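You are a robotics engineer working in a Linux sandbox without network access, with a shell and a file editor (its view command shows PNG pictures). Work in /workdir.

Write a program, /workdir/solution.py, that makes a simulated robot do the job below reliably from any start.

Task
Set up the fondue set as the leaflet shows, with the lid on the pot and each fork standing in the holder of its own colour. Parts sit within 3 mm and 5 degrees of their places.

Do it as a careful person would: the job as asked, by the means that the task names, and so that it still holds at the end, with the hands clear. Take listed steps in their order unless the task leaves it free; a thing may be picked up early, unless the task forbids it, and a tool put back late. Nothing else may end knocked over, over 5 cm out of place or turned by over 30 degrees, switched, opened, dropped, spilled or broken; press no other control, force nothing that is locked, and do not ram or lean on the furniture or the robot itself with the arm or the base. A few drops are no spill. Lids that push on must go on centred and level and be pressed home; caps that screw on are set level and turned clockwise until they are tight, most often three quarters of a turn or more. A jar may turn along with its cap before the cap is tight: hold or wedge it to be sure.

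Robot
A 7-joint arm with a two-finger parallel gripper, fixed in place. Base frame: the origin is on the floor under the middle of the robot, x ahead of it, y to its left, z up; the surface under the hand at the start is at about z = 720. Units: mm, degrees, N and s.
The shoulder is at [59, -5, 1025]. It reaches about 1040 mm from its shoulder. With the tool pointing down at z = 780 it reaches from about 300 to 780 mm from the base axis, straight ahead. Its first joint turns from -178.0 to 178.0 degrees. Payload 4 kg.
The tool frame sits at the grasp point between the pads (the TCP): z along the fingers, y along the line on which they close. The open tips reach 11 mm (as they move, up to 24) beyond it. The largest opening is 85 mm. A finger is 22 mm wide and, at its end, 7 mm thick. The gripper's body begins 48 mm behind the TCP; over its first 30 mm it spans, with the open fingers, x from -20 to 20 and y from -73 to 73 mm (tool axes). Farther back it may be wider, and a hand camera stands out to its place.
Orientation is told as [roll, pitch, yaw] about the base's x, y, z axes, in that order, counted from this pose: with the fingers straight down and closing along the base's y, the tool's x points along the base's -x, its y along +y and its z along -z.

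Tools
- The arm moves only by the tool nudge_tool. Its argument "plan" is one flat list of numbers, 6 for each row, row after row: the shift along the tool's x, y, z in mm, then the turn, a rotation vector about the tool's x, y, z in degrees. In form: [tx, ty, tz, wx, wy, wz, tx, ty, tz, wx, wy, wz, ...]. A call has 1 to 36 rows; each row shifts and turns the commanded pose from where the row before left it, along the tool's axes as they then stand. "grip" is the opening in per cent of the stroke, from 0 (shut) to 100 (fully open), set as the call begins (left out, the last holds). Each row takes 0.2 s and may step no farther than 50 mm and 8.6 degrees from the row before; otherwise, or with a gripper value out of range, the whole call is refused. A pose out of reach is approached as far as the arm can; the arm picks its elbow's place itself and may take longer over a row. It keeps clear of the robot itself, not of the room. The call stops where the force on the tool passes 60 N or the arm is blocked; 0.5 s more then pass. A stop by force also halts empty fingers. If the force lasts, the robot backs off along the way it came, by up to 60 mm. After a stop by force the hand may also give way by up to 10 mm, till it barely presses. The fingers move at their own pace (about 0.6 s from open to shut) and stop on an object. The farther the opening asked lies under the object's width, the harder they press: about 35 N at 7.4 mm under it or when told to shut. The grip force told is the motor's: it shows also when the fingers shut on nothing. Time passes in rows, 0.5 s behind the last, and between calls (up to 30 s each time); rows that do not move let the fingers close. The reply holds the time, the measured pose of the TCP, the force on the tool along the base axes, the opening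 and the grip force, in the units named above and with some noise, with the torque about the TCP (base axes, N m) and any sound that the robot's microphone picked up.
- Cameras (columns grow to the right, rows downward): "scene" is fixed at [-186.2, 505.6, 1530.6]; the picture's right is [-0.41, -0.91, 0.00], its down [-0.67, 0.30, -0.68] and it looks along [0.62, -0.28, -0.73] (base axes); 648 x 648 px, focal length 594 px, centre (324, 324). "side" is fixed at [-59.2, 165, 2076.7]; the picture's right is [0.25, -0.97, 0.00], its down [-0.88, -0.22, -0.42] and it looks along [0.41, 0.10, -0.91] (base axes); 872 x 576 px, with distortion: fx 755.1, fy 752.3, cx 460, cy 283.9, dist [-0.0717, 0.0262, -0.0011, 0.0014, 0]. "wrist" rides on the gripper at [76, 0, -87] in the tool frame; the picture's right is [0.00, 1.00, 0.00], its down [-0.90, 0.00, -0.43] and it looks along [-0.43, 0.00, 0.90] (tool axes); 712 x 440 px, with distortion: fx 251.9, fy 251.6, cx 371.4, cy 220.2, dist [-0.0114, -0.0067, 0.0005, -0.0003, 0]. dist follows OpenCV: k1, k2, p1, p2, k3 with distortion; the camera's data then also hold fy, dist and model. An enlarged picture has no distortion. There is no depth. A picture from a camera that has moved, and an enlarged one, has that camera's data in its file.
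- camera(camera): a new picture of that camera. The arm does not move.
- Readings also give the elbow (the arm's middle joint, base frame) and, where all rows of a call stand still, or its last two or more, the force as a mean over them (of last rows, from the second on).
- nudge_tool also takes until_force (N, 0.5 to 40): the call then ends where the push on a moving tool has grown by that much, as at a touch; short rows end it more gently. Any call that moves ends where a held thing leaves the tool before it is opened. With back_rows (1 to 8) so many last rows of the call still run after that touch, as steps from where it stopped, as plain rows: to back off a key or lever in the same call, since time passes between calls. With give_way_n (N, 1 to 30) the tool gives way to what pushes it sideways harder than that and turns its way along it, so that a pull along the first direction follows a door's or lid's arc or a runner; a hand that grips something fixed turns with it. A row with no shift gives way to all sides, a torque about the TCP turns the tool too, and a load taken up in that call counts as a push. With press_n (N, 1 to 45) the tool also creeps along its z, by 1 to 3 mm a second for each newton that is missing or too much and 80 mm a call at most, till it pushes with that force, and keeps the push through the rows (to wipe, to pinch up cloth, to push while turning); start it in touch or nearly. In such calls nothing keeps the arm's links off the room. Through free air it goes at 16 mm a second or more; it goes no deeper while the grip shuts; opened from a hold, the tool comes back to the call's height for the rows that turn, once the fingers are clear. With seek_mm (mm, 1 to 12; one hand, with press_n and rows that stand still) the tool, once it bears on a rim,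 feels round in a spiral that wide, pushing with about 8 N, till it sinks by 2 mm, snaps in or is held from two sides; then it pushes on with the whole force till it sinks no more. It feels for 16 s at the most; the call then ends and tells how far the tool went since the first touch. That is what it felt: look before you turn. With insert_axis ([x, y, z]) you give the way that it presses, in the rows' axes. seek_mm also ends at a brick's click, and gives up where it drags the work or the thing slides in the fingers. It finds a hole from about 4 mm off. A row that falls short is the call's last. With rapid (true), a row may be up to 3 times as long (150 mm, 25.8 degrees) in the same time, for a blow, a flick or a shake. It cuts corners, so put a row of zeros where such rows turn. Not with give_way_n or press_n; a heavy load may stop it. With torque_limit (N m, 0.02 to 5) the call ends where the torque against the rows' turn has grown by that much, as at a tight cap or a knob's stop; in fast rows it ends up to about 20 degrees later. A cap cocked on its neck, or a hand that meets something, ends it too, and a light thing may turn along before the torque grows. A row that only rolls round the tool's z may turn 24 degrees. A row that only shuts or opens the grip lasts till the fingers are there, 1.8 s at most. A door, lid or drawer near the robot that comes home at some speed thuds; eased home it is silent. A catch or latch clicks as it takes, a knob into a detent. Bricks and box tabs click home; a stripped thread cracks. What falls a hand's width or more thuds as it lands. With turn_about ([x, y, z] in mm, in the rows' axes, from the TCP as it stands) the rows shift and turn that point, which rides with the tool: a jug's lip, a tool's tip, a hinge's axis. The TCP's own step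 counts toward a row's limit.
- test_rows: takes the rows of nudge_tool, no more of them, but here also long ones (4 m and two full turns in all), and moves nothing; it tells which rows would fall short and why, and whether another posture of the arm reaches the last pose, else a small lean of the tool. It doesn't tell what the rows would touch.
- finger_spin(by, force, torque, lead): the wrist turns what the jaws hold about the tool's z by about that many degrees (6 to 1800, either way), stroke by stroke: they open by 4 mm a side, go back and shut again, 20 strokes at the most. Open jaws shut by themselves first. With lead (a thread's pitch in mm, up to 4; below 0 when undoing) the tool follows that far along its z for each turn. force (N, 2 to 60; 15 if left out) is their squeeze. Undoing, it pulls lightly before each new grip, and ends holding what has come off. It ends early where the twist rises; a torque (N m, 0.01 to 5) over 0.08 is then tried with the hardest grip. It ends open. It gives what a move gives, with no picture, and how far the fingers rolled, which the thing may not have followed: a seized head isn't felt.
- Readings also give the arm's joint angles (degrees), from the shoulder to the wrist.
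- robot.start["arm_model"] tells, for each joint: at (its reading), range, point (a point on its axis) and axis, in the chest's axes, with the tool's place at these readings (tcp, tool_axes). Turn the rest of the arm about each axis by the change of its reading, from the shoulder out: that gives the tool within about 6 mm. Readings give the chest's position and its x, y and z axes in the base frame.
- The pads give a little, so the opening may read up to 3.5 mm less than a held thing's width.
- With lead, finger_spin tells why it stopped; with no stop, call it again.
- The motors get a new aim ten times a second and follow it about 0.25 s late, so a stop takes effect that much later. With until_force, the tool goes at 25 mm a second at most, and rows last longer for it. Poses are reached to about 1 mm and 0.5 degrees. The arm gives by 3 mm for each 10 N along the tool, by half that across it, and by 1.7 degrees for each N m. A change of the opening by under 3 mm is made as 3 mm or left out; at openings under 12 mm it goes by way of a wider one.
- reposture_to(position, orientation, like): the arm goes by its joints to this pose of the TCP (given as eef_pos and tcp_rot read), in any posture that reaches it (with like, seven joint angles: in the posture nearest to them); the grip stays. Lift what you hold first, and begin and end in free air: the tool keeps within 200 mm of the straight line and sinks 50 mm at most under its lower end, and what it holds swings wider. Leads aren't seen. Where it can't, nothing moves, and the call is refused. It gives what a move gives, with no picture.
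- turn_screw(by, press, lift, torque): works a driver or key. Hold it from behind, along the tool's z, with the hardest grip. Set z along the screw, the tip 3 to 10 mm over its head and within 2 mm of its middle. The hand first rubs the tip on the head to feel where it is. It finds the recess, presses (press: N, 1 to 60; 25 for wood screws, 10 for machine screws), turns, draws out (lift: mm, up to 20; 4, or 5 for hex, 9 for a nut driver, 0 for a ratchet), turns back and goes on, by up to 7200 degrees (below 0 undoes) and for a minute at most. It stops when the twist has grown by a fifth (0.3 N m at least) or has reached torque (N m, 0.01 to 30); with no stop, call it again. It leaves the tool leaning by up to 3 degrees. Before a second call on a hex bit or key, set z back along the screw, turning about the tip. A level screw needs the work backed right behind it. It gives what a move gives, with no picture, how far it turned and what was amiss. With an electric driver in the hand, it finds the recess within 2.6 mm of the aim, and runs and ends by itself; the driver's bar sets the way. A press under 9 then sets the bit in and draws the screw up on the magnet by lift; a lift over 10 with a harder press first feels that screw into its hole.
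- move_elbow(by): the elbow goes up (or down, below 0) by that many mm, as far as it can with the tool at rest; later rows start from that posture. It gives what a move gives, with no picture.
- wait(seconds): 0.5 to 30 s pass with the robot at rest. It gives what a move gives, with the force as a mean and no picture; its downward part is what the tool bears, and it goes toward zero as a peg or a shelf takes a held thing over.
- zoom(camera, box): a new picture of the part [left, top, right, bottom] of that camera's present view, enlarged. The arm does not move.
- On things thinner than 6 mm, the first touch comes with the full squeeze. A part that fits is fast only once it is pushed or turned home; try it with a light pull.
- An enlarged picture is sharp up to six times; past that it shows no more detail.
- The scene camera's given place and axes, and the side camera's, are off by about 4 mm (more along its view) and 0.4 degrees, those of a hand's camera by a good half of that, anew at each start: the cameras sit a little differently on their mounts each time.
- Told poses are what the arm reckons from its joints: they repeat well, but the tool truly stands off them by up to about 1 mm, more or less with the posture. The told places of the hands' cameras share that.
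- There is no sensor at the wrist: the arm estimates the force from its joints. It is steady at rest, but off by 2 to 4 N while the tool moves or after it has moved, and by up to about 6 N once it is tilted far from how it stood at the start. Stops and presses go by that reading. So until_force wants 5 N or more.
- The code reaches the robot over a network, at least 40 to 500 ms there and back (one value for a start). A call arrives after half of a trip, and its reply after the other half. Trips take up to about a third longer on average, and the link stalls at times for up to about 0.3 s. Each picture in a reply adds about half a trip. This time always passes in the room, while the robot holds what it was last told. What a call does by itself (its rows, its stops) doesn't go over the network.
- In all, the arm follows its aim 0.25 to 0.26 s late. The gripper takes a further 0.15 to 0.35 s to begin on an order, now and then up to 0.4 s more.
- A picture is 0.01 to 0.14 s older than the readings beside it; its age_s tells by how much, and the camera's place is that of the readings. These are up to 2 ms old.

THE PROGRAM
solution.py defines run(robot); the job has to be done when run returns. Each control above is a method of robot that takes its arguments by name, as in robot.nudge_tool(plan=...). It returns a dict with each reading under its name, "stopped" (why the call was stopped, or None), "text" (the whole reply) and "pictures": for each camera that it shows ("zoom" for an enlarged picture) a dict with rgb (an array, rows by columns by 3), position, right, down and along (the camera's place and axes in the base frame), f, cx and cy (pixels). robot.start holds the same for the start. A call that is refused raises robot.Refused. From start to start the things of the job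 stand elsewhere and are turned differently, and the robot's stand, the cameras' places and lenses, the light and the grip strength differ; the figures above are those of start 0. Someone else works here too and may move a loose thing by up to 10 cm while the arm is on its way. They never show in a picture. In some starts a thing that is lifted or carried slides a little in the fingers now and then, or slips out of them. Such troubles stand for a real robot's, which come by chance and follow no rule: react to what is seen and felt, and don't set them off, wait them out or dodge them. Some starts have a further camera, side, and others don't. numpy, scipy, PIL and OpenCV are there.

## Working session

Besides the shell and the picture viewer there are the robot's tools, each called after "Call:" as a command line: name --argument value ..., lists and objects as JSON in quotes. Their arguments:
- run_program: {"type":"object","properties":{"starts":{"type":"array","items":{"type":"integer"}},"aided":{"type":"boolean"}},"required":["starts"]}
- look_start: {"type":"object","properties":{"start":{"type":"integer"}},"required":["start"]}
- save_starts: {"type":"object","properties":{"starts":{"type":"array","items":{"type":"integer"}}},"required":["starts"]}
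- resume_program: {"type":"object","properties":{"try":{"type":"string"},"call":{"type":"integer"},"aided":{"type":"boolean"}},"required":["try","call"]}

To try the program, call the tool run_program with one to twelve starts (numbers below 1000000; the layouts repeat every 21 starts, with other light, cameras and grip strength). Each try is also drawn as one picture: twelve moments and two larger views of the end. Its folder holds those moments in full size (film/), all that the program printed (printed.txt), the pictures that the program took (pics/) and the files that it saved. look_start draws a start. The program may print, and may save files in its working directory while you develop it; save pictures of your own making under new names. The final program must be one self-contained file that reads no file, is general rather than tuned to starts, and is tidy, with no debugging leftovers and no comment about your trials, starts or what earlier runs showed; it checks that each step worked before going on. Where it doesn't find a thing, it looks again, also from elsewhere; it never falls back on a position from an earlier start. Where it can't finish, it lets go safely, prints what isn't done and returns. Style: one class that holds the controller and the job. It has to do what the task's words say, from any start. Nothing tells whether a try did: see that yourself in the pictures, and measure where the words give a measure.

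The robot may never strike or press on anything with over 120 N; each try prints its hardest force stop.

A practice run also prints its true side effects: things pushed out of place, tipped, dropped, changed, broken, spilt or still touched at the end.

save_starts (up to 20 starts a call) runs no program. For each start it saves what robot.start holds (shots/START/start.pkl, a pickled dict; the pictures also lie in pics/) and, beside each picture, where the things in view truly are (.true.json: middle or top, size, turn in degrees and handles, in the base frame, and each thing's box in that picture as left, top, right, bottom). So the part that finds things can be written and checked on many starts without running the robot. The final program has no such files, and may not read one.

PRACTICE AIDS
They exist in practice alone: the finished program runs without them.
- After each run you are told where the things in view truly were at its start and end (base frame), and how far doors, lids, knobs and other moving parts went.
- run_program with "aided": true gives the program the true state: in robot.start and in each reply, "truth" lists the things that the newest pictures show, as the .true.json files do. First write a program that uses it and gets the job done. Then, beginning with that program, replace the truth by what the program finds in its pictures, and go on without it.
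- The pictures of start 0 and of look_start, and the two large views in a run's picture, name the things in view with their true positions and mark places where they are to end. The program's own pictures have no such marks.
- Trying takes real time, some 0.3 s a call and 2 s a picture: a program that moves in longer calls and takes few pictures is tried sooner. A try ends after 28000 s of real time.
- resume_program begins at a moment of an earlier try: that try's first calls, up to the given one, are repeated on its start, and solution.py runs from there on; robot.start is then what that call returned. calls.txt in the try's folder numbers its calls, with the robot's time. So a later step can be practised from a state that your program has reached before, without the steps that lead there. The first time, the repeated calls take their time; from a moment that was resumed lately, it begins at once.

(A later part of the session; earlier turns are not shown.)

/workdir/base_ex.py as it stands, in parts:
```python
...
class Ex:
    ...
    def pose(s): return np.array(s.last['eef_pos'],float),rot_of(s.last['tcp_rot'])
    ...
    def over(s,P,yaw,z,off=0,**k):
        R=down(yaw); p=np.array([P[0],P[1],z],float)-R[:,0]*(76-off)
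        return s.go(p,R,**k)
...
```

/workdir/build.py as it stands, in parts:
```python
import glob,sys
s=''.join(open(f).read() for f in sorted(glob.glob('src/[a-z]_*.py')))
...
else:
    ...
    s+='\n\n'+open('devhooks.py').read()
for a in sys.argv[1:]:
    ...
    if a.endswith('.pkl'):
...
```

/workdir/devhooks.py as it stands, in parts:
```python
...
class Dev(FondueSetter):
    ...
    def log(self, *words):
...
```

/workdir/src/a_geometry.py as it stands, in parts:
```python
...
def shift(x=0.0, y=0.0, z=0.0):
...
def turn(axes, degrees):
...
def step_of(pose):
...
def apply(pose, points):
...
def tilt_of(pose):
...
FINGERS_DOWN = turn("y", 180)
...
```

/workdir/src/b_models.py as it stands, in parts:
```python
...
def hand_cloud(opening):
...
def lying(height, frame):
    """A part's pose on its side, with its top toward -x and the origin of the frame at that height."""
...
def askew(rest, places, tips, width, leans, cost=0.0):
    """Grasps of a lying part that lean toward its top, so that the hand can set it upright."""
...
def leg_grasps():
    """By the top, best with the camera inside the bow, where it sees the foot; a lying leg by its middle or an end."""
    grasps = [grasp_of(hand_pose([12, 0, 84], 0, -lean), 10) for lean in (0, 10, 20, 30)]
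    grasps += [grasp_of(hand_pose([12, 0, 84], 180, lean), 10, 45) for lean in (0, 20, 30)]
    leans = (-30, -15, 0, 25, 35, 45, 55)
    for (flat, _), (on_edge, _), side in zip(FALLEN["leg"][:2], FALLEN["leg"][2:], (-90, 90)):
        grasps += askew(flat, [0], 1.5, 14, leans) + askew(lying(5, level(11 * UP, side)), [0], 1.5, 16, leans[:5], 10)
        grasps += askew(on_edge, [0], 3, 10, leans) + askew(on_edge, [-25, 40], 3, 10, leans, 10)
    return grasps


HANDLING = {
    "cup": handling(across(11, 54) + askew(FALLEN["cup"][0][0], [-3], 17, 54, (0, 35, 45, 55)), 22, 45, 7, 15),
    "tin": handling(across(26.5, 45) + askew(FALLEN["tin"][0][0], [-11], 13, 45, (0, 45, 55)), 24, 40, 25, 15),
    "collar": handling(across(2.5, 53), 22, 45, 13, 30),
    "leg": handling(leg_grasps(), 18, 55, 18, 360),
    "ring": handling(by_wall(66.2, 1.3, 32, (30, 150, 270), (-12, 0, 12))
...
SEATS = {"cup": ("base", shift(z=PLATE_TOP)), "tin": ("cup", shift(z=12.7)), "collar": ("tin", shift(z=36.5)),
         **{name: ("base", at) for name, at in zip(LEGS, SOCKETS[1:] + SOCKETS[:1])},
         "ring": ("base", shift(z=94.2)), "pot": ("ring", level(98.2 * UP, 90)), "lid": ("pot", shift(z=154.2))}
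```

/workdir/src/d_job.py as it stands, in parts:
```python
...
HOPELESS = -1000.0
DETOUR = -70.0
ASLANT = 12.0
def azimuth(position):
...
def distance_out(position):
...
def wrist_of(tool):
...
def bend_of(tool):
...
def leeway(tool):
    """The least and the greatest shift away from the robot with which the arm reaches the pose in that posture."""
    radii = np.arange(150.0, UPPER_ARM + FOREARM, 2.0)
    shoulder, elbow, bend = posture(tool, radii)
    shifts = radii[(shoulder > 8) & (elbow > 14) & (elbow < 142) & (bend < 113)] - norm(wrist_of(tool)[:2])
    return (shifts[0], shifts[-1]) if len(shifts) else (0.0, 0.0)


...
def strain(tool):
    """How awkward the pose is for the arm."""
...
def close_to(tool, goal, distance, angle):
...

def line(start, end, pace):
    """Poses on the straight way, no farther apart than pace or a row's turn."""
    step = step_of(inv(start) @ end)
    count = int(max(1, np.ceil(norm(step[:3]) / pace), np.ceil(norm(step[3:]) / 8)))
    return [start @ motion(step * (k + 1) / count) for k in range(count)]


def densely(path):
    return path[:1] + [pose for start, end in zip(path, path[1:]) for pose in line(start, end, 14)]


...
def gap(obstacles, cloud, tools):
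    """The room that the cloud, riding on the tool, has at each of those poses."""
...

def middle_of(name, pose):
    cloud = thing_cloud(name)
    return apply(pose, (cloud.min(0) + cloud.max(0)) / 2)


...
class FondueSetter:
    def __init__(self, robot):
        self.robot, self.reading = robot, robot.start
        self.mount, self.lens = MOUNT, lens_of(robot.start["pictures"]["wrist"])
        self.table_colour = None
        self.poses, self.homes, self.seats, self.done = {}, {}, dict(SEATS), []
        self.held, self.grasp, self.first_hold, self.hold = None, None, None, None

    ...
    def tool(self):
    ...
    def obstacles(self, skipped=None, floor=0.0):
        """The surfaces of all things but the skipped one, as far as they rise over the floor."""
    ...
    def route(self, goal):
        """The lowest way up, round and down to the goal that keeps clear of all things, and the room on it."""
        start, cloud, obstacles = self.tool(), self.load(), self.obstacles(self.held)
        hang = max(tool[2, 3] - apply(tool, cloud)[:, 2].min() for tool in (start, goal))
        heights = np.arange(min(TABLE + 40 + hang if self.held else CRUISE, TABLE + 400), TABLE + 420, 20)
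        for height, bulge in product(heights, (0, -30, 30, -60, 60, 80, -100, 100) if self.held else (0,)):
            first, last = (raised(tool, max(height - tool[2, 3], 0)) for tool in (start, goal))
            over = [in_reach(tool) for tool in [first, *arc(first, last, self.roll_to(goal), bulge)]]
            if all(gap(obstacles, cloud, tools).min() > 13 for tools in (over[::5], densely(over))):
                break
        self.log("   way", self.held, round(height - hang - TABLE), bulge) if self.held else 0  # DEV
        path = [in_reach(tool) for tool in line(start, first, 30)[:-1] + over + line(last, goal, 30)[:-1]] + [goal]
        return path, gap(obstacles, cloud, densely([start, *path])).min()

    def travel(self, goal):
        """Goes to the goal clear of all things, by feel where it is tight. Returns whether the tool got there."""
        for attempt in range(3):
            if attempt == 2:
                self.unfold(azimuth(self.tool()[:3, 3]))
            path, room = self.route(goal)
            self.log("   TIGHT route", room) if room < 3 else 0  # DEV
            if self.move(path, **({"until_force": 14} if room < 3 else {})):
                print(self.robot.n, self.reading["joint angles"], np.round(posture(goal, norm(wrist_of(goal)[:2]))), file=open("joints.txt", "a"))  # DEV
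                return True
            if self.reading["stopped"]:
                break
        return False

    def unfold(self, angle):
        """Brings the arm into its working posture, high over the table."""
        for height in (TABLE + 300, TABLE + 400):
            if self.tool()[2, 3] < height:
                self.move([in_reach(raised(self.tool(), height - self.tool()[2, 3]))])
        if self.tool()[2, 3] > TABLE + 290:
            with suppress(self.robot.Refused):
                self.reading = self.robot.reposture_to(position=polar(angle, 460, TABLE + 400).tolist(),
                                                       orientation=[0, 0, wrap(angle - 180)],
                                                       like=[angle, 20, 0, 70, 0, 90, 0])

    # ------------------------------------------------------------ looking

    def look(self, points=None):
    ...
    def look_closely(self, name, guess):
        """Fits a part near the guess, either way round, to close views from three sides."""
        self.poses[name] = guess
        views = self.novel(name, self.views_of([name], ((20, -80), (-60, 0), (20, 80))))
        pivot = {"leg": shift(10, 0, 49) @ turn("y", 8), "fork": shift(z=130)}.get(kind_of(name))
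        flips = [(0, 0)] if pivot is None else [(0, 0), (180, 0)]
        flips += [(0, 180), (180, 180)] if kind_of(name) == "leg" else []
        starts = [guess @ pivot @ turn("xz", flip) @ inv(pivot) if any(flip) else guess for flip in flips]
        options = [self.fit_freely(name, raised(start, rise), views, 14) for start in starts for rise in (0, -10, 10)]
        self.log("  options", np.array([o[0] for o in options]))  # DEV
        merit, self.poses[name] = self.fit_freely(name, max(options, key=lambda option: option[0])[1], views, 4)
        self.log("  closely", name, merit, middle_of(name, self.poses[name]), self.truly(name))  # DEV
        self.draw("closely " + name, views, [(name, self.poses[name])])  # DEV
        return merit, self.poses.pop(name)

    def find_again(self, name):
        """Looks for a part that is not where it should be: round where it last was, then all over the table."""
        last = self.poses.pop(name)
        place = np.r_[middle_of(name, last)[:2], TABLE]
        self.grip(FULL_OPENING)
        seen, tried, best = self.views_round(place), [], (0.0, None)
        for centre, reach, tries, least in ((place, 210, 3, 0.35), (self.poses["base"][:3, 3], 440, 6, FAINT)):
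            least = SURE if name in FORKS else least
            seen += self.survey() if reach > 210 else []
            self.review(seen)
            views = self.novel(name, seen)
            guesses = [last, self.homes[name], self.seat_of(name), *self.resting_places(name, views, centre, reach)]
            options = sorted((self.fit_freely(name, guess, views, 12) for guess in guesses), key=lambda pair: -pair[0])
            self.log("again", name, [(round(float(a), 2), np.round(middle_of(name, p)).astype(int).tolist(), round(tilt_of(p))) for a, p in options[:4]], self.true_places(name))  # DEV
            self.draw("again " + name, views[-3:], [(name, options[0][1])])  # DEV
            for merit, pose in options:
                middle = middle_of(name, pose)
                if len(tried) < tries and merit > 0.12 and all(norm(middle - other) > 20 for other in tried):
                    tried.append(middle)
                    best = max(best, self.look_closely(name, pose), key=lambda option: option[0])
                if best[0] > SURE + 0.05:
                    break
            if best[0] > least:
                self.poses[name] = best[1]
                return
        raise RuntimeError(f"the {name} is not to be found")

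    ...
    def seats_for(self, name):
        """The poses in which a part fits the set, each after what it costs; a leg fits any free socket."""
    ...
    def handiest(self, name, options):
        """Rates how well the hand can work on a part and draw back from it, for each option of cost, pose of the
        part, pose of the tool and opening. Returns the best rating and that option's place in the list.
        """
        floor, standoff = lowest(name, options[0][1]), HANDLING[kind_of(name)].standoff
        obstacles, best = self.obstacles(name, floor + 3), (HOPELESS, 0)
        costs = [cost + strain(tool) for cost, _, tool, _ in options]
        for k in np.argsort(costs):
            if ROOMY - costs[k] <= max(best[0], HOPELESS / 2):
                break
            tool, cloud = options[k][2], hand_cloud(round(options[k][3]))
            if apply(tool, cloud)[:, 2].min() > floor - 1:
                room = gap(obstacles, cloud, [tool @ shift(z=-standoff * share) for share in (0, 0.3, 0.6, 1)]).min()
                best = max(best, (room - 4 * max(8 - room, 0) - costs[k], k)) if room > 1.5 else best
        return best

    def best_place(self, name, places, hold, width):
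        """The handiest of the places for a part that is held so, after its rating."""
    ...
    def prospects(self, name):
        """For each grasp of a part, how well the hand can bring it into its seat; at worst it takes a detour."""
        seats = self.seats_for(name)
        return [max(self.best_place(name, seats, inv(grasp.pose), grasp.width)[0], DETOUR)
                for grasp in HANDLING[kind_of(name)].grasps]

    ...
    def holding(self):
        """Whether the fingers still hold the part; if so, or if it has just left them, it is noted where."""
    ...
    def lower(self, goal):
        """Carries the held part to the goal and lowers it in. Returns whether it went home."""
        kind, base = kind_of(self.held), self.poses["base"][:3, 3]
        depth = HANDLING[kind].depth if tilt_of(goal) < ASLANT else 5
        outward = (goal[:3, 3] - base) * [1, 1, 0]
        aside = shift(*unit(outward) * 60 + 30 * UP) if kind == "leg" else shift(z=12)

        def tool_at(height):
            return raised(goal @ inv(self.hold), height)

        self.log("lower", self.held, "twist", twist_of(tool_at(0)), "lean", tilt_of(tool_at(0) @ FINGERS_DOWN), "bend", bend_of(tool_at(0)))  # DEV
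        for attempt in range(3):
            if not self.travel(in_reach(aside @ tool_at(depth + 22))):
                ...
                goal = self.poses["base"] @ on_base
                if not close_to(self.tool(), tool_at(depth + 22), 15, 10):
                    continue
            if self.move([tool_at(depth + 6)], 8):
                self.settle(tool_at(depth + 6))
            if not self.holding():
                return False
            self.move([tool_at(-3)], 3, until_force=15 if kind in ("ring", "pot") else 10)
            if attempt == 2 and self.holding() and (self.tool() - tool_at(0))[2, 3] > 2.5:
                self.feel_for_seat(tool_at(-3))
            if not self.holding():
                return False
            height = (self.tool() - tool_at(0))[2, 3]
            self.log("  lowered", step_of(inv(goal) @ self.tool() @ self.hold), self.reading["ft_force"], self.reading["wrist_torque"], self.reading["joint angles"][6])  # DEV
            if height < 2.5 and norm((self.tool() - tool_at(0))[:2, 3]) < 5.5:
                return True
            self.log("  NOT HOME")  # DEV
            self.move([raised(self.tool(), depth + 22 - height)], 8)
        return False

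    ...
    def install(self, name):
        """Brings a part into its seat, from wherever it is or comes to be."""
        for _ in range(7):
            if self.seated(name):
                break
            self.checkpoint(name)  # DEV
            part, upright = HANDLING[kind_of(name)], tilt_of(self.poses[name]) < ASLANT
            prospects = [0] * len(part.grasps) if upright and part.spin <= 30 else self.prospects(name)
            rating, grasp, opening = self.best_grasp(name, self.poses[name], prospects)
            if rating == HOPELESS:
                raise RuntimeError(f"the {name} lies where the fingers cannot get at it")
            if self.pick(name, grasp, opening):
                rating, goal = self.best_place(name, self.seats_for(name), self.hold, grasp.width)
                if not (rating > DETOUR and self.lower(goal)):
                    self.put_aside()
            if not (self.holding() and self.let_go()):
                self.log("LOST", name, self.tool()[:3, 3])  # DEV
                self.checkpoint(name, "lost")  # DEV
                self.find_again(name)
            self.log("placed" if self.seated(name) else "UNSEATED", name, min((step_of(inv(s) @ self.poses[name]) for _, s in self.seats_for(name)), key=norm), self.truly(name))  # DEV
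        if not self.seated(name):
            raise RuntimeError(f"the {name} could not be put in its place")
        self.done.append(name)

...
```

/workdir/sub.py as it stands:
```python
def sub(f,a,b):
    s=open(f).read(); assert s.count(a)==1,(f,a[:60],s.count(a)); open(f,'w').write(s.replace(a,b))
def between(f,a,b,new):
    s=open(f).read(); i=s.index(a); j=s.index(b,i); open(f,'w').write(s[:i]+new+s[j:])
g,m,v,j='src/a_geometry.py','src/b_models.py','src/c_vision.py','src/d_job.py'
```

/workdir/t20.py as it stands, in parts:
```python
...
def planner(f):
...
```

```bash
cd /workdir && awk '$1>=360 && $1<=400' runs/026_start50/joints.txt | cut -c1-120; sed 's/  */ /g' runs/026_start50/log.txt | grep -E "#(37[3-9]|38[01]) " | grep -E "grasp|lower|spare"| cut -c1-200; echo; sed 's/  */ /g' runs/026_start49/log.txt | grep -E "#(27[0-2]|40[0-9]|41[0-6]) " | grep -vE "options|TRUE" | cut -c1-260; awk '$1>=395 && $1<=425' runs/026_start49/joints.txt | cut -c1-120; echo; sed 's/  */ /g' runs/026_start43/log.txt | grep -E "#(15[6-9]|16[0-9]|17[0-6]) " | grep -vE "options" | cut -c1-170
```

```text
362 [27.8, 45.2, -82.8, 81.6, -135.4, -90.6, 125.1] [22. 83. 75.]
364 [12.7, 47.3, -86.1, 78.2, -142.5, -106.7, 138.6] [22. 80. 93.]
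366 [-4.7, 50.4, -90.5, 81.4, -129.1, -96.0, 153.0] [22. 83. 75.]
368 [-5.5, 43.6, -90.2, 109.1, -134.8, -76.6, 117.2] [ 12. 111.  57.]
370 [-12.3, 49.7, -89.3, 99.6, -141.0, -92.8, 130.6] [ 19. 101.  76.]
372 [-31.0, 50.5, -96.8, 109.0, -129.8, -83.1, 136.9] [ 12. 111.  57.]
375 [-14.8, 61.7, -81.9, 126.6, -109.6, -67.8, 130.4] [ 27. 128.  25.]
390 [-10.3, 57.4, -101.2, 106.2, -124.1, -90.6, 107.0] [ 15. 108.  58.]
392 [-18.4, 59.8, -99.1, 97.4, -134.0, -102.1, 122.1] [20. 99. 76.]
394 [-33.5, 61.3, -105.1, 106.0, -121.7, -95.4, 128.9] [ 15. 108.  58.]
397 [-16.9, 51.4, -100.3, 92.0, -129.1, -96.6, 110.1] [15. 93. 72.]
399 [-35.0, 50.1, -99.8, 89.4, -142.1, -107.4, 127.8] [15. 91. 89.]
 762.4 #373 grasp green fork twist 23.3 lean 0.16 bend 12.9 width 13 cost 0.0
 777.4 #380 spare [(38, [388.0, 173.0, 726.0], 90), (36, [347.0, 287.0, 726.0], 90), (35, [272.0, 233.0, 726.0], 90), (30, [463.0, 48.0, 726.0], 90)]
 777.4 #380 lower green fork twist 117.69 lean 0.38 bend 24.82

 570.9 #270 grasp green fork twist 21.39 lean 34.11 bend 103.37 width 13 cost 0.0
 581.1 #272 SHORT row 15 (row 15: joint 6 at its end (1 is at the shoulder); short by 11 [361.9, 479.7, 802.9] [63.4, 81.9, 10.2, 12.3, 0.7, 118.2, 19.2] 27.6
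 920.0 #400 DROPPED white fork after 224.94 [370.2, 233.5, 955.6]
 922.0 #401 LOST white fork [370.1 233.5 955.7]
 927.6 #404 MOVED white fondue fork [221.0, 339.0, 862.0] -> [425.0, 255.0, 735.0] tilt 90 job white fork tcp [320.1, 359.1, 1024.3]
 934.4 #408 again white fork [(0.33, [147, 65, 804], 46), (0.26, [370, 89, 728], 87), (0.25, [339, 120, 728], 86), (0.23, [367, 95, 733], 83)] [([425.0, 255.0, 735.0], 90)]
 952.8 #411 SHORT row 11 (row 11: the arm would meet the robot's body; short by 11.0 mm [-121.7, 258.0, 955.3] [63.3, 24.7, -76.5, 114.9, 23.1, 60.2, -113.8] 85.2
 957.3 #412 SHORT row 5 (row 5: the arm would meet the robot's body; short by 29.0 mm an [-201.2, 170.1, 954.7] [95.0, 51.7, -102.8, 114.8, 50.8, 88.2, -175.3] 85.2
 962.5 #416 SHORT row 3 (row 3: the arm would meet the robot's body; short by 26.0 mm an [-260.6, 165.7, 1107.7] [108.1, 45.4, -107.3, 84.6, 46.2, 111.9, -169.4] 85.2
403 [70.3, 20.2, 23.1, 86.9, -7.8, 74.7, -9.4] [20. 86. 74.]
405 [53.9, 20.5, 24.9, 84.3, -6.7, 92.1, 8.1] [20. 84. 91.]
407 [39.9, 20.4, 28.8, 87.5, -10.2, 74.5, 27.1] [20. 86. 74.]
409 [67.6, 14.7, 20.7, 120.1, -10.1, 76.3, -4.3] [ 15. 120.  75.]
418 [-28.7, 61.5, -100.9, 118.0, 35.1, 102.7, -56.1] [ 15. 120.  75.]
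420 [-24.8, 50.6, -101.1, 113.8, 49.9, 83.5, -74.4] [  9. 115.  56.]
422 [-33.1, 57.7, -101.9, 104.8, 42.9, 98.9, -60.7] [ 15. 106.  74.]
424 [-49.4, 60.4, -109.5, 113.9, 55.3, 94.3, -54.7] [  9. 115.  56.]

 288.2 #156 closely first leg 0.62 [696.72 431.62 725.8 ] TRUE-mine [ 0.3 -0.6 -0.8] tilt 90/88.8
 288.2 #156 UNSEATED first leg [54.44 94.66 -4.15 52.92 88.07 89.42] TRUE-mine [ 0.3 -0.6 -0.8] tilt 90/88.8
 288.2 #156 grasp first leg twist -14.21 lean 16.1 bend 54.14 width 14 cost 0.0
 295.9 #159 fit first leg [ 0.38 -0.17 -0.22 -0.09 0.03 0.05] support 0.78
 295.9 #159 TRUE-mine [ 0.6 -1. -0.7] tilt 90/88.8
 300.6 #161 gripped 17.2 [ 0.01 0.42 -0.68 0.13 -0.18 -0.04] [-2.0, 2.3, -1.5] 24.2
 302.0 #163 hold SLID [ 0.62 -0.66 0.76 1.01 -0.21 -6.32] foot [2.03 5.56 0.78] [0.18 0.8 0.8 0.81 0.32 0.26 0.23] 17.2
 302.0 #163 TRUE-mine [ 0.3 -0.7 0.2] in tool [ 0.1 0.8 -0.2] tilt 90/89.0
 302.0 #163 spare [(13, [455.0, 197.0, 725.0], 90), (13, [296.0, 257.0, 725.0], 90), (11, [275.0, 223.0, 725.0], 90), (3, [424.0, 172.0, 725.0], 90)]
 302.0 #163 lower first leg twist -106.91 lean 15.01 bend 39.18
 302.0 #163 way first leg 80 0
 311.3 #167 hold SLID [ 0.39 -1.72 -0.58 -1.88 1.39 -7.33] foot [2.37 5.93 0.36] [0.17 0.81 0.81 0.44 0.37 0.26 0.24] 17.2
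 311.3 #167 TRUE-mine [ 0.6 0.1 -1.9] in tool [-0.6 -0.5 1.9] tilt 91/88.2
 315.6 #169 STOP stopped in row 6: the force on the tool changed by as much as was aske [471.5, 145.0, 750.4] [-1.8, 1.2, -1.2] 17.2
 315.6 #169 lowered [ 0.21 2.95 -0.22 -0.31 -0.31 -0.29] [-1.8, 1.2, -1.2] [-0.17, -0.45, 0.09] -94.1
 315.6 #169 NOT HOME
 317.0 #170 way first leg 40 0
 320.6 #174 hold SLID [-0.17 -1.74 -0.34 -2.25 3.37 -7.19] foot [2.14 5.85 2.5 ] [0.16 0.81 0.81 0.8 0.42 0.26 0.24] 17.2
 320.6 #174 TRUE-mine [ 0.4 -0.7 -1.6] in tool [ 0.4 -0.2 1.8] tilt 91/88.4
 324.6 #176 STOP stopped in row 6: the force on the tool changed by as much as was aske [472.1, 145.5, 750.6] [-2.3, 1.2, -0.9] 17.2
 324.6 #176 lowered [ 0.76 3.01 -1.26 0.01 -0.09 0.01] [-2.3, 1.2, -0.9] [-0.14, -0.46, 0.16] -91.5
 324.6 #176 NOT HOME
```

```bash
cd /workdir && cat t20.py && python3 t20.py '*_leg' 40 2>&1 | tail -3; cat > /tmp/ed.py <<'EOF'
from sub import *
sub(j,'''    shifts = radii[(shoulder > 8) & (elbow > 14) & (elbow < 142) & (bend < 113)] - norm(wrist_of(tool)[:2])
''','''    possible = (shoulder > 8) & (elbow > 14) & (elbow < 142) & (bend > 8) & (bend < 112)
    shifts = radii[possible] - norm(wrist_of(tool)[:2])
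''')
sub(j,'''def densely(path):
    return path[:1] + [pose for start, end in zip(path, path[1:]) for pose in line(start, end, 14)]
''','''def densely(path):
    return path[:1] + [pose for start, end in zip(path, path[1:]) for pose in line(start, end, 8, 4)]
''')
sub(j,'''def line(start, end, pace):
    """Poses on the straight way, no farther apart than pace or a row's turn."""
    step = step_of(inv(start) @ end)
    count = int(max(1, np.ceil(norm(step[:3]) / pace), np.ceil(norm(step[3:]) / 8)))''','''def line(start, end, pace, turning=8):
    """Poses on the straight way, no farther apart than pace and turning."""
    step = step_of(inv(start) @ end)
    count = int(max(1, np.ceil(norm(step[:3]) / pace), np.ceil(norm(step[3:]) / turning)))''')
sub(j,'''def middle_of(name, pose):''','''def is_clear(obstacles, cloud, tools):
    """Whether the cloud has room all along the way; next to a narrow end it needs less."""
    rooms, places = gap(obstacles, cloud, tools), np.array(tools)[:, :3, 3]
    allowed = [rooms[end] - 1 + 0.15 * norm(places - places[end], axis=1) for end in (0, -1)]
    return np.all(rooms > np.clip(np.minimum(*allowed), 5, 14))


def middle_of(name, pose):''')
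sub(j,'''            if all(gap(obstacles, cloud, tools).min() > 13 for tools in (over[::5], densely(over))):
''','''            if is_clear(obstacles, cloud, over[::4] + over[-1:]) and is_clear(obstacles, cloud, densely(over)):
''')
sub(j,'''        for attempt in range(3):
            if attempt == 2:
                self.unfold(azimuth(self.tool()[:3, 3]))
            path, room''','''        for attempt in range(3):
            if attempt == 2 or self.contorted() and not self.held:
                self.unfold(azimuth(self.tool()[:3, 3]))
            path, room''')
sub(j,'''            if self.reading["stopped"]:
                break
        return False

    def unfold(self, angle):
        """Brings the arm into its working posture, high over the table."""
        for height in''','''            if self.reading["stopped"]:
                break
        if self.holding() or not self.reading["stopped"]:
            self.unreached.append(goal)
        return False

    def contorted(self):
        joints = self.reading["joint angles"]
        return abs(joints[2]) > 80 or abs(joints[4]) > 125 or joints[5] < -5

    def unfold(self, angle):
        """Brings the arm into its working posture, high over the table."""
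        self.log("   UNFOLD", self.reading["joint angles"])  # DEV
        if self.contorted():
            with suppress(self.robot.Refused):
                self.reading = self.robot.move_elbow(by=200)
        for height in''')
sub(j,'''        self.poses, self.homes, self.seats, self.done = {}, {}, dict(SEATS), []
''','''        self.poses, self.homes, self.seats, self.done, self.unreached = {}, {}, dict(SEATS), [], []
''')
sub(j,'''            tool, cloud = options[k][2], hand_cloud(round(options[k][3]))
            if apply(tool, cloud)[:, 2].min() > floor - 1:
                room = gap(obstacles, cloud, [tool @ shift(z=-standoff * share) for share in (0, 0.3, 0.6, 1)]).min()
                best = max(best, (room - 4 * max(8 - room, 0) - costs[k], k)) if room > 1.5 else best
''','''            cloud = hand_cloud(round(options[k][3]))
            tools = [options[k][2] @ shift(z=-standoff * share) for share in (0, 0.3, 0.6, 1)]
            if apply(tools[0], cloud)[:, 2].min() > floor - 1 and strain(tools[-1]) < -HOPELESS:
                room = gap(obstacles, cloud, tools).min()
                cost = costs[k] + 50 * sum(close_to(tools[-1], goal, 100, 12) for goal in self.unreached)
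                best = max(best, (room - 4 * max(8 - room, 0) - cost, k)) if room > 1.5 else best
''')
sub(j,'''                if len(tried) < tries and merit > 0.12 and all(norm(middle - other) > 20 for other in tried):
''','''                untried = all(norm(middle - other) > 20 for other in tried)
                if len(tried) < tries and merit > 0.12 and untried and 260 < distance_out(middle) < 900:
''')
sub(j,'''        depth = HANDLING[kind].depth if tilt_of(goal) < ASLANT else 5
''','''        depth, leeway = (HANDLING[kind].depth, 2.5) if tilt_of(goal) < ASLANT else (5, 6)
'''.replace('leeway','short'))
sub(j,'''(self.tool() - tool_at(0))[2, 3] > 2.5:''','''(self.tool() - tool_at(0))[2, 3] > short:''')
sub(j,'''            if height < 2.5 and''','''            if height < short and''')
sub(m,'''        grasps += askew(on_edge, [0], 3, 10, leans)''','''        grasps += askew(lying(5, shift(8.6, 0, 36) @ turn("zy", [side, 32])), [0], 1.5, 13, (-45, -25, 25, 45), 20)
        grasps += askew(on_edge, [0], 3, 10, leans)''')
EOF
python3 /tmp/ed.py; python3 build.py;  python3 t20.py '*_leg' 40 2>&1 | tail -3;  python3 t20.py '*_fork' 20 2>&1 | tail -3
```

```text
import sys,glob,collections
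exec(open('solution.py').read())
def planner(f):
    j=FondueSetter.__new__(FondueSetter); vars(j).update(pickle.load(open(f,'rb'))); j.log=lambda *a:None; return j
def sequence(j,name,pose):
    out=[]
    for _ in range(4):
        j.poses[name]=pose
        r,g,op=j.best_grasp(name,pose,j.prospects(name))
        if r==HOPELESS: return out+['nograsp'],False
        j.held,j.grasp,j.hold=name,g,inv(g.pose)
        r2,goal=j.best_place(name,j.seats_for(name),j.hold,g.width)
        out.append(f"lean{tilt_of(pose@g.pose@FINGERS_DOWN):.0f}({r-max(r2,DETOUR):.0f})")
        if r2>DETOUR: return out+[f'seat lean{tilt_of(goal@g.pose@FINGERS_DOWN):.0f}({r2:.0f})'],True
        pose=j.spare_pose(name)
        if pose is None: return out+['nospare'],False
        out.append(f"spare{np.round(pose[:3,3]).astype(int).tolist()}t{tilt_of(pose):.0f}")
    return out+['loop'],False
if __name__=='__main__':
  rng=np.random.default_rng(0); pat=sys.argv[1]; fs=sorted(glob.glob(f'runs/017_start*/state_*try_{pat}.pkl')); ok=0;N=int(sys.argv[2])
  for k in range(N):
    j=planner(fs[rng.integers(len(fs))]); name=j.job; kind=kind_of(name)
    while True:
        a,b=j.homes[name][:3,3],j.seat_of(name)[:3,3]; p=a+(b-a)*rng.uniform(0,1)**1.5+rng.normal(size=3)*45
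        ri=rng.integers(len(FALLEN[kind])); on=norm(p[:2]-j.poses['base'][:2,3])<PLATE_RADIUS
        pose=level([p[0],p[1],TABLE+PLATE_TOP*on],rng.uniform(0,360))@FALLEN[kind][ri][0]
        if gap(j.obstacles(name,TABLE+PLATE_TOP*on+2),thing_cloud(name),[pose])[0]>2: break
    t=time.time(); s,good=sequence(j,name,pose); ok+=good
    if not good or len(sys.argv)>3: print(name,'rest',ri,'plate' if on else 'table','r',round(distance_out(p)),'top',round(wrap(bearing(pose[:3,2])-azimuth(p))),'gap',round(gap(j.obstacles(name,TABLE+PLATE_TOP*on+2),thing_cloud(name),[pose])[0]),*s,f'{time.time()-t:.0f}s')
  print(ok,'of',N)
second leg rest 0 table r 674 top 92 gap 6 lean35(-48) spare[515, -17, 725]t90 lean0(24) spare[550, 0, 725]t90 lean0(25) spare[550, 0, 725]t90 lean0(25) spare[550, 0, 725]t90 loop 9s
first leg rest 0 plate r 540 top 145 gap 6 nograsp 1s
36 of 40
1730 lines
  File "<string>", line 1376, in best_place
  File "<string>", line 1370, in handiest
AttributeError: 'FondueSetter' object has no attribute 'unreached'
  File "<string>", line 1376, in best_place
  File "<string>", line 1370, in handiest
AttributeError: 'FondueSetter' object has no attribute 'unreached'
```

```bash
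cd /workdir && cat > /tmp/ed.py <<'EOF'
from sub import *
sub(j,'''        if self.holding() or not self.reading["stopped"]:''','''        if not self.held or self.holding():''')
sub(j,'''        for _ in range(7):
''','''        self.unreached = []
        for _ in range(7):
''')
sub('t20.py',"j.log=lambda *a:None;","j.log=lambda *a:None; j.unreached=[];")
EOF
python3 /tmp/ed.py; python3 build.py;  python3 t20.py '*_leg' 60 2>&1 | tail -9;  python3 t20.py '*_fork' 30 2>&1 | tail -8
```

```text
1731 lines
second leg rest 0 table r 674 top 92 gap 6 lean25(-19) spare[550, 0, 725]t90 lean0(25) spare[550, 0, 725]t90 lean0(25) spare[550, 0, 725]t90 lean0(25) spare[550, 0, 725]t90 loop 9s
first leg rest 0 plate r 540 top 145 gap 6 nograsp 1s
third leg rest 2 table r 622 top 157 gap 14 lean15(-5) spare[543, 21, 730]t98 lean0(25) spare[543, 21, 730]t98 lean0(25) spare[543, 21, 730]t98 lean0(25) spare[543, 21, 730]t98 loop 9s
third leg rest 2 table r 614 top -72 gap 11 lean0(24) spare[396, -19, 731]t98 lean0(23) spare[396, -19, 731]t98 lean0(23) spare[396, -19, 731]t98 lean0(23) spare[396, -19, 731]t98 loop 9s
first leg rest 2 table r 744 top -70 gap 25 lean15(12) spare[466, 111, 731]t98 lean0(24) spare[345, 238, 731]t98 lean0(24) spare[345, 238, 731]t98 lean0(24) spare[345, 238, 731]t98 loop 10s
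second leg rest 2 table r 645 top -37 gap 10 lean15(-6) spare[440, 91, 730]t98 lean0(21) spare[440, 91, 730]t98 lean0(21) spare[440, 91, 730]t98 lean0(21) spare[440, 91, 730]t98 loop 11s
first leg rest 2 table r 794 top -121 gap 2 lean55(-32) spare[374, 264, 731]t98 lean0(24) spare[366, 309, 731]t98 lean0(25) spare[366, 309, 731]t98 lean0(25) spare[366, 309, 731]t98 loop 10s
first leg rest 2 table r 737 top 133 gap 5 lean25(8) spare[359, 270, 731]t98 lean0(24) spare[366, 309, 731]t98 lean0(25) spare[366, 309, 731]t98 lean0(25) spare[366, 309, 731]t98 loop 10s
48 of 60
green fork rest 0 table r 465 top 11 gap 21 nograsp 2s
29 of 30
```

```bash
cd /workdir && cat > t23.py <<'EOF'
from t20 import *
for f in sorted(glob.glob('runs/017_start2[1-4]/state_*try_*_leg.pkl')):
    j=planner(f); name=j.job; pr=np.array(j.prospects(name))
    print(f[5:16],name,'upright',pr[:7].round())
    for s in range(2):
        b=pr[7+s*70:7+(s+1)*70] if 0 else pr[7:].reshape(2,-1)[s]
        print('   flat',b[:14].reshape(2,7)[:,3:].round().tolist(),'edge',b[32:46].reshape(2,7)[:,3:].round().tolist())
EOF
python3 t23.py
```

```text
017_start21 first leg upright [24. 21. 19. 16. 25. 20. 17.]
   flat [[-70.0, -26.0, -0.0, 8.0], [-70.0, -27.0, -1.0, 7.0]] edge [[-70.0, -70.0, -70.0, -70.0], [-70.0, -70.0, -70.0, -70.0]]
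   flat [[-38.0, -29.0, -20.0, -6.0], [-38.0, -29.0, -20.0, -15.0]] edge [[-6.0, 13.0, 16.0, 18.0], [-18.0, 12.0, 15.0, 17.0]]
017_start21 second leg upright [24. 21. 19. 16. 24. 19. 17.]
   flat [[-70.0, -70.0, -52.0, -1.0], [-70.0, -70.0, -70.0, -70.0]] edge [[-70.0, -70.0, -70.0, -70.0], [-70.0, -70.0, -70.0, -70.0]]
   flat [[-23.0, -14.0, -5.0, 9.0], [-23.0, -14.0, -5.0, 0.0]] edge [[9.0, 13.0, 16.0, 18.0], [-3.0, 12.0, 15.0, 17.0]]
017_start21 third leg upright [25. 22. 20. 17. 17. 12. 10.]
   flat [[-70.0, -70.0, -36.0, 15.0], [-70.0, -70.0, -70.0, -70.0]] edge [[-70.0, -70.0, -70.0, -70.0], [-70.0, -70.0, -70.0, -70.0]]
   flat [[-8.0, 1.0, 10.0, 15.0], [-8.0, 1.0, 10.0, 15.0]] edge [[-70.0, -70.0, 10.0, 12.0], [-70.0, -70.0, 17.0, 20.0]]
017_start22 second leg upright [24. 21. 19. 16. 24. 19. 17.]
   flat [[-70.0, -46.0, -5.0, 0.0], [-70.0, -70.0, -70.0, -13.0]] edge [[-70.0, -70.0, -70.0, -70.0], [-70.0, -70.0, -70.0, -70.0]]
   flat [[-23.0, -14.0, -5.0, 8.0], [-37.0, -14.0, -5.0, 6.0]] edge [[8.0, 13.0, 16.0, 17.0], [-3.0, 12.0, 15.0, 17.0]]
017_start22 third leg upright [25. 22. 20. 17. 17. 12.  9.]
   flat [[-70.0, -30.0, 10.0, 15.0], [-70.0, -70.0, -70.0, 3.0]] edge [[-70.0, -70.0, -70.0, -70.0], [-70.0, -70.0, -70.0, -70.0]]
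   flat [[-8.0, 1.0, 10.0, 15.0], [-26.0, 1.0, 11.0, 15.0]] edge [[-70.0, -70.0, 9.0, 12.0], [-70.0, -70.0, 17.0, 20.0]]
017_start22 first leg upright [24. 21. 19. 16. 25. 20. 17.]
   flat [[-70.0, -24.0, -0.0, 8.0], [-70.0, -25.0, -1.0, 7.0]] edge [[-70.0, -70.0, -70.0, -70.0], [-70.0, -70.0, -70.0, -70.0]]
   flat [[-38.0, -29.0, -20.0, -6.0], [-53.0, -29.0, -19.0, -9.0]] edge [[9.0, 13.0, 16.0, 18.0], [-3.0, 12.0, 15.0, 17.0]]
017_start23 second leg upright [24. 21. 19. 16. 24. 19. 17.]
   flat [[-70.0, -70.0, -41.0, 0.0], [-70.0, -70.0, -70.0, -70.0]] edge [[-70.0, -70.0, 4.0, 6.0], [-70.0, -70.0, 4.0, 7.0]]
   flat [[-23.0, -14.0, -5.0, -0.0], [-23.0, -14.0, -4.0, 0.0]] edge [[8.0, 13.0, 16.0, 18.0], [-3.0, 12.0, 15.0, 17.0]]
017_start23 third leg upright [25. 22. 20. 17. 22. 17. 15.]
   flat [[-70.0, -70.0, -19.0, 15.0], [-70.0, -70.0, -70.0, -70.0]] edge [[-70.0, -70.0, -70.0, -70.0], [-70.0, -70.0, -70.0, -70.0]]
   flat [[-8.0, 1.0, 10.0, 15.0], [-8.0, 1.0, 11.0, 15.0]] edge [[-70.0, -70.0, 15.0, 17.0], [-70.0, -70.0, 17.0, 20.0]]
017_start23 first leg upright [24. 21. 19. 16. 25. 20. 17.]
   flat [[-70.0, -23.0, -0.0, 8.0], [-41.0, -24.0, -1.0, 7.0]] edge [[-70.0, -70.0, -11.0, -8.0], [-70.0, -70.0, -10.0, -8.0]]
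   flat [[-38.0, -29.0, -20.0, -15.0], [-38.0, -29.0, -19.0, -15.0]] edge [[-7.0, -2.0, 16.0, 18.0], [-18.0, -3.0, 15.0, 17.0]]
017_start24 third leg upright [25. 22. 20. 17. 17. 12.  9.]
   flat [[-70.0, -70.0, -33.0, 9.0], [-70.0, -70.0, -70.0, -70.0]] edge [[-70.0, -70.0, -70.0, -70.0], [-70.0, -70.0, -70.0, -70.0]]
   flat [[-8.0, 1.0, 10.0, 15.0], [-8.0, 1.0, 10.0, 15.0]] edge [[-70.0, -70.0, 9.0, 12.0], [-70.0, -70.0, 17.0, 20.0]]
017_start24 first leg upright [24. 21. 19. 16. 25. 20. 17.]
   flat [[-70.0, -28.0, -0.0, 8.0], [-70.0, -29.0, -1.0, 7.0]] edge [[-70.0, -70.0, -70.0, -70.0], [-70.0, -70.0, -70.0, -70.0]]
   flat [[-38.0, -29.0, -20.0, -6.0], [-38.0, -29.0, -20.0, -15.0]] edge [[-6.0, 13.0, 16.0, 18.0], [-18.0, 12.0, 15.0, 17.0]]
017_start24 second leg upright [24. 21. 19. 16. 24. 19. 17.]
   flat [[-70.0, -70.0, -38.0, -5.0], [-70.0, -70.0, -70.0, -70.0]] edge [[-70.0, -70.0, -70.0, -70.0], [-70.0, -70.0, -70.0, -70.0]]
   flat [[-23.0, -14.0, -5.0, 9.0], [-23.0, -14.0, -5.0, 0.0]] edge [[9.0, 13.0, 16.0, 18.0], [-3.0, 12.0, 15.0, 17.0]]
```

```bash
cd /workdir && cat > /tmp/ed.py <<'EOF'
from sub import *
sub(j,'''        """For each grasp of a part, how well the hand can bring it into its seat; at worst it takes a detour."""
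        seats = self.seats_for(name)
        return [max(self.best_place(name, seats, inv(grasp.pose), grasp.width)[0], DETOUR)
''','''        """For each grasp of a part, how well the hand can bring it into its seat, or else back to where it stood
        at first; at worst it takes a detour over the table.
        """
        places = self.seats_for(name) + [(55, self.homes[name] @ turn("z", spin)) for spin in range(0, 360, 180)]
        return [max(self.best_place(name, places, inv(grasp.pose), grasp.width)[0], DETOUR)
'''.replace("range(0, 360, 180)","(0, 180)"))
EOF
python3 /tmp/ed.py; python3 build.py;  python3 t20.py '*_leg' 60 2>&1 | tail -9
```

```text
1733 lines
second leg rest 0 table r 674 top 92 gap 6 lean25(-19) spare[550, 0, 725]t90 lean0(25) spare[550, 0, 725]t90 lean0(25) spare[550, 0, 725]t90 lean0(25) spare[550, 0, 725]t90 loop 10s
first leg rest 0 plate r 540 top 145 gap 6 nograsp 1s
third leg rest 2 table r 622 top 157 gap 14 lean15(-5) spare[543, 21, 730]t98 lean0(25) spare[543, 21, 730]t98 lean0(25) spare[543, 21, 730]t98 lean0(25) spare[543, 21, 730]t98 loop 9s
third leg rest 2 table r 614 top -72 gap 11 lean0(24) spare[396, -19, 731]t98 lean0(23) spare[396, -19, 731]t98 lean0(23) spare[396, -19, 731]t98 lean0(23) spare[396, -19, 731]t98 loop 9s
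first leg rest 2 table r 744 top -70 gap 25 lean15(12) spare[466, 111, 731]t98 lean0(24) spare[345, 238, 731]t98 lean0(24) spare[345, 238, 731]t98 lean0(24) spare[345, 238, 731]t98 loop 10s
second leg rest 2 table r 645 top -37 gap 10 lean15(-6) spare[440, 91, 730]t98 lean0(21) spare[440, 91, 730]t98 lean0(21) spare[440, 91, 730]t98 lean0(21) spare[440, 91, 730]t98 loop 11s
first leg rest 2 table r 794 top -121 gap 2 lean55(-20) spare[374, 264, 731]t98 lean0(24) spare[366, 309, 731]t98 lean0(25) spare[366, 309, 731]t98 lean0(25) spare[366, 309, 731]t98 loop 10s
first leg rest 2 table r 737 top 133 gap 5 lean25(8) spare[359, 270, 731]t98 lean0(24) spare[366, 309, 731]t98 lean0(25) spare[366, 309, 731]t98 lean0(25) spare[366, 309, 731]t98 loop 10s
48 of 60
```

```bash
cd /workdir && cat > t23.py <<'EOF'
from t20 import *
for f in sorted(glob.glob('runs/017_start21/state_*try_[ft]*_leg.pkl')):
    j=planner(f); name=j.job; G=HANDLING['leg'].grasps[7:]; n=len(G)//2
    places=[p for _,p in j.seats_for(name)]+[j.homes[name]@turn('z',a) for a in (0,180)]
    ob=j.obstacles(name,732)
    for k in (37,38,44,45):
        g=G[k]; print(name,k,'lean',round(tilt_of(g.pose@FINGERS_DOWN)),end=' | ')
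        for p in places:
            t=p@g.pose; ts=[t@shift(z=-55*s) for s in (0,.3,.6,1)]
            print('strain %d/%d bend %d room %d low %d'%(strain(t),strain(ts[-1]),bend_of(t),gap(ob,hand_cloud(22),ts).min(),apply(t,hand_cloud(22))[:,2].min()),end=' | ')
        print()
EOF
python3 t23.py
```

```text
first leg 37 lean 53 | strain 1000/1000 bend 126 room 18 low 769 | strain 1000/1000 bend 113 room 18 low 769 | strain 1000/1000 bend -81 room 22 low 769 | strain 1000/1000 bend 139 room 0 low 770 | strain 1000/1000 bend -27 room 25 low 772 | 
first leg 38 lean 43 | strain 1000/1000 bend 121 room 18 low 770 | strain 11/1000 bend 99 room 18 low 770 | strain 1000/1000 bend -52 room 23 low 770 | strain 1000/1000 bend 132 room 0 low 771 | strain 1000/1000 bend -9 room 25 low 774 | 
first leg 44 lean 53 | strain 1000/1000 bend 126 room 0 low 766 | strain 1000/1000 bend 113 room 17 low 766 | strain 1000/1000 bend -81 room 22 low 766 | strain 1000/1000 bend 139 room 1 low 757 | strain 1000/1000 bend -27 room 25 low 772 | 
first leg 45 lean 43 | strain 1000/1000 bend 121 room 9 low 770 | strain 11/1000 bend 99 room 18 low 770 | strain 1000/1000 bend -52 room 23 low 770 | strain 1000/1000 bend 132 room 0 low 771 | strain 1000/1000 bend -9 room 25 low 774 | 
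third leg 37 lean 53 | strain 1000/1000 bend -80 room 22 low 768 | strain 1000/1000 bend 138 room 25 low 770 | strain 1000/1000 bend -26 room 25 low 772 | 
third leg 38 lean 43 | strain 1000/1000 bend -52 room 23 low 770 | strain 1000/1000 bend 131 room 25 low 771 | strain 18/14 bend 15 room 25 low 773 | 
third leg 44 lean 53 | strain 1000/1000 bend -80 room 22 low 765 | strain 1000/1000 bend 138 room 25 low 757 | strain 1000/1000 bend -26 room 25 low 772 | 
third leg 45 lean 43 | strain 1000/1000 bend -52 room 23 low 770 | strain 1000/1000 bend 131 room 25 low 771 | strain 22/18 bend 15 room 25 low 773 | 
```

```bash
cd /workdir && cat > /tmp/ed.py <<'EOF'
from sub import *
sub(j,'''        """For each grasp of a part, how well the hand can bring it into its seat, or else back to where it stood
        at first; at worst it takes a detour over the table.
        """
        places = self.seats_for(name) + [(55, self.homes[name] @ turn("z", spin)) for spin in (0, 180)]
        return [max(self.best_place(name, places, inv(grasp.pose), grasp.width)[0], DETOUR)
''','''        """For each grasp of a part, how well the hand can bring it into its seat; at worst it takes a detour."""
        seats = self.seats_for(name)
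        return [max(self.best_place(name, seats, inv(grasp.pose), grasp.width)[0], DETOUR)
''')
EOF
python3 /tmp/ed.py; python3 build.py
```

```text
1731 lines
```

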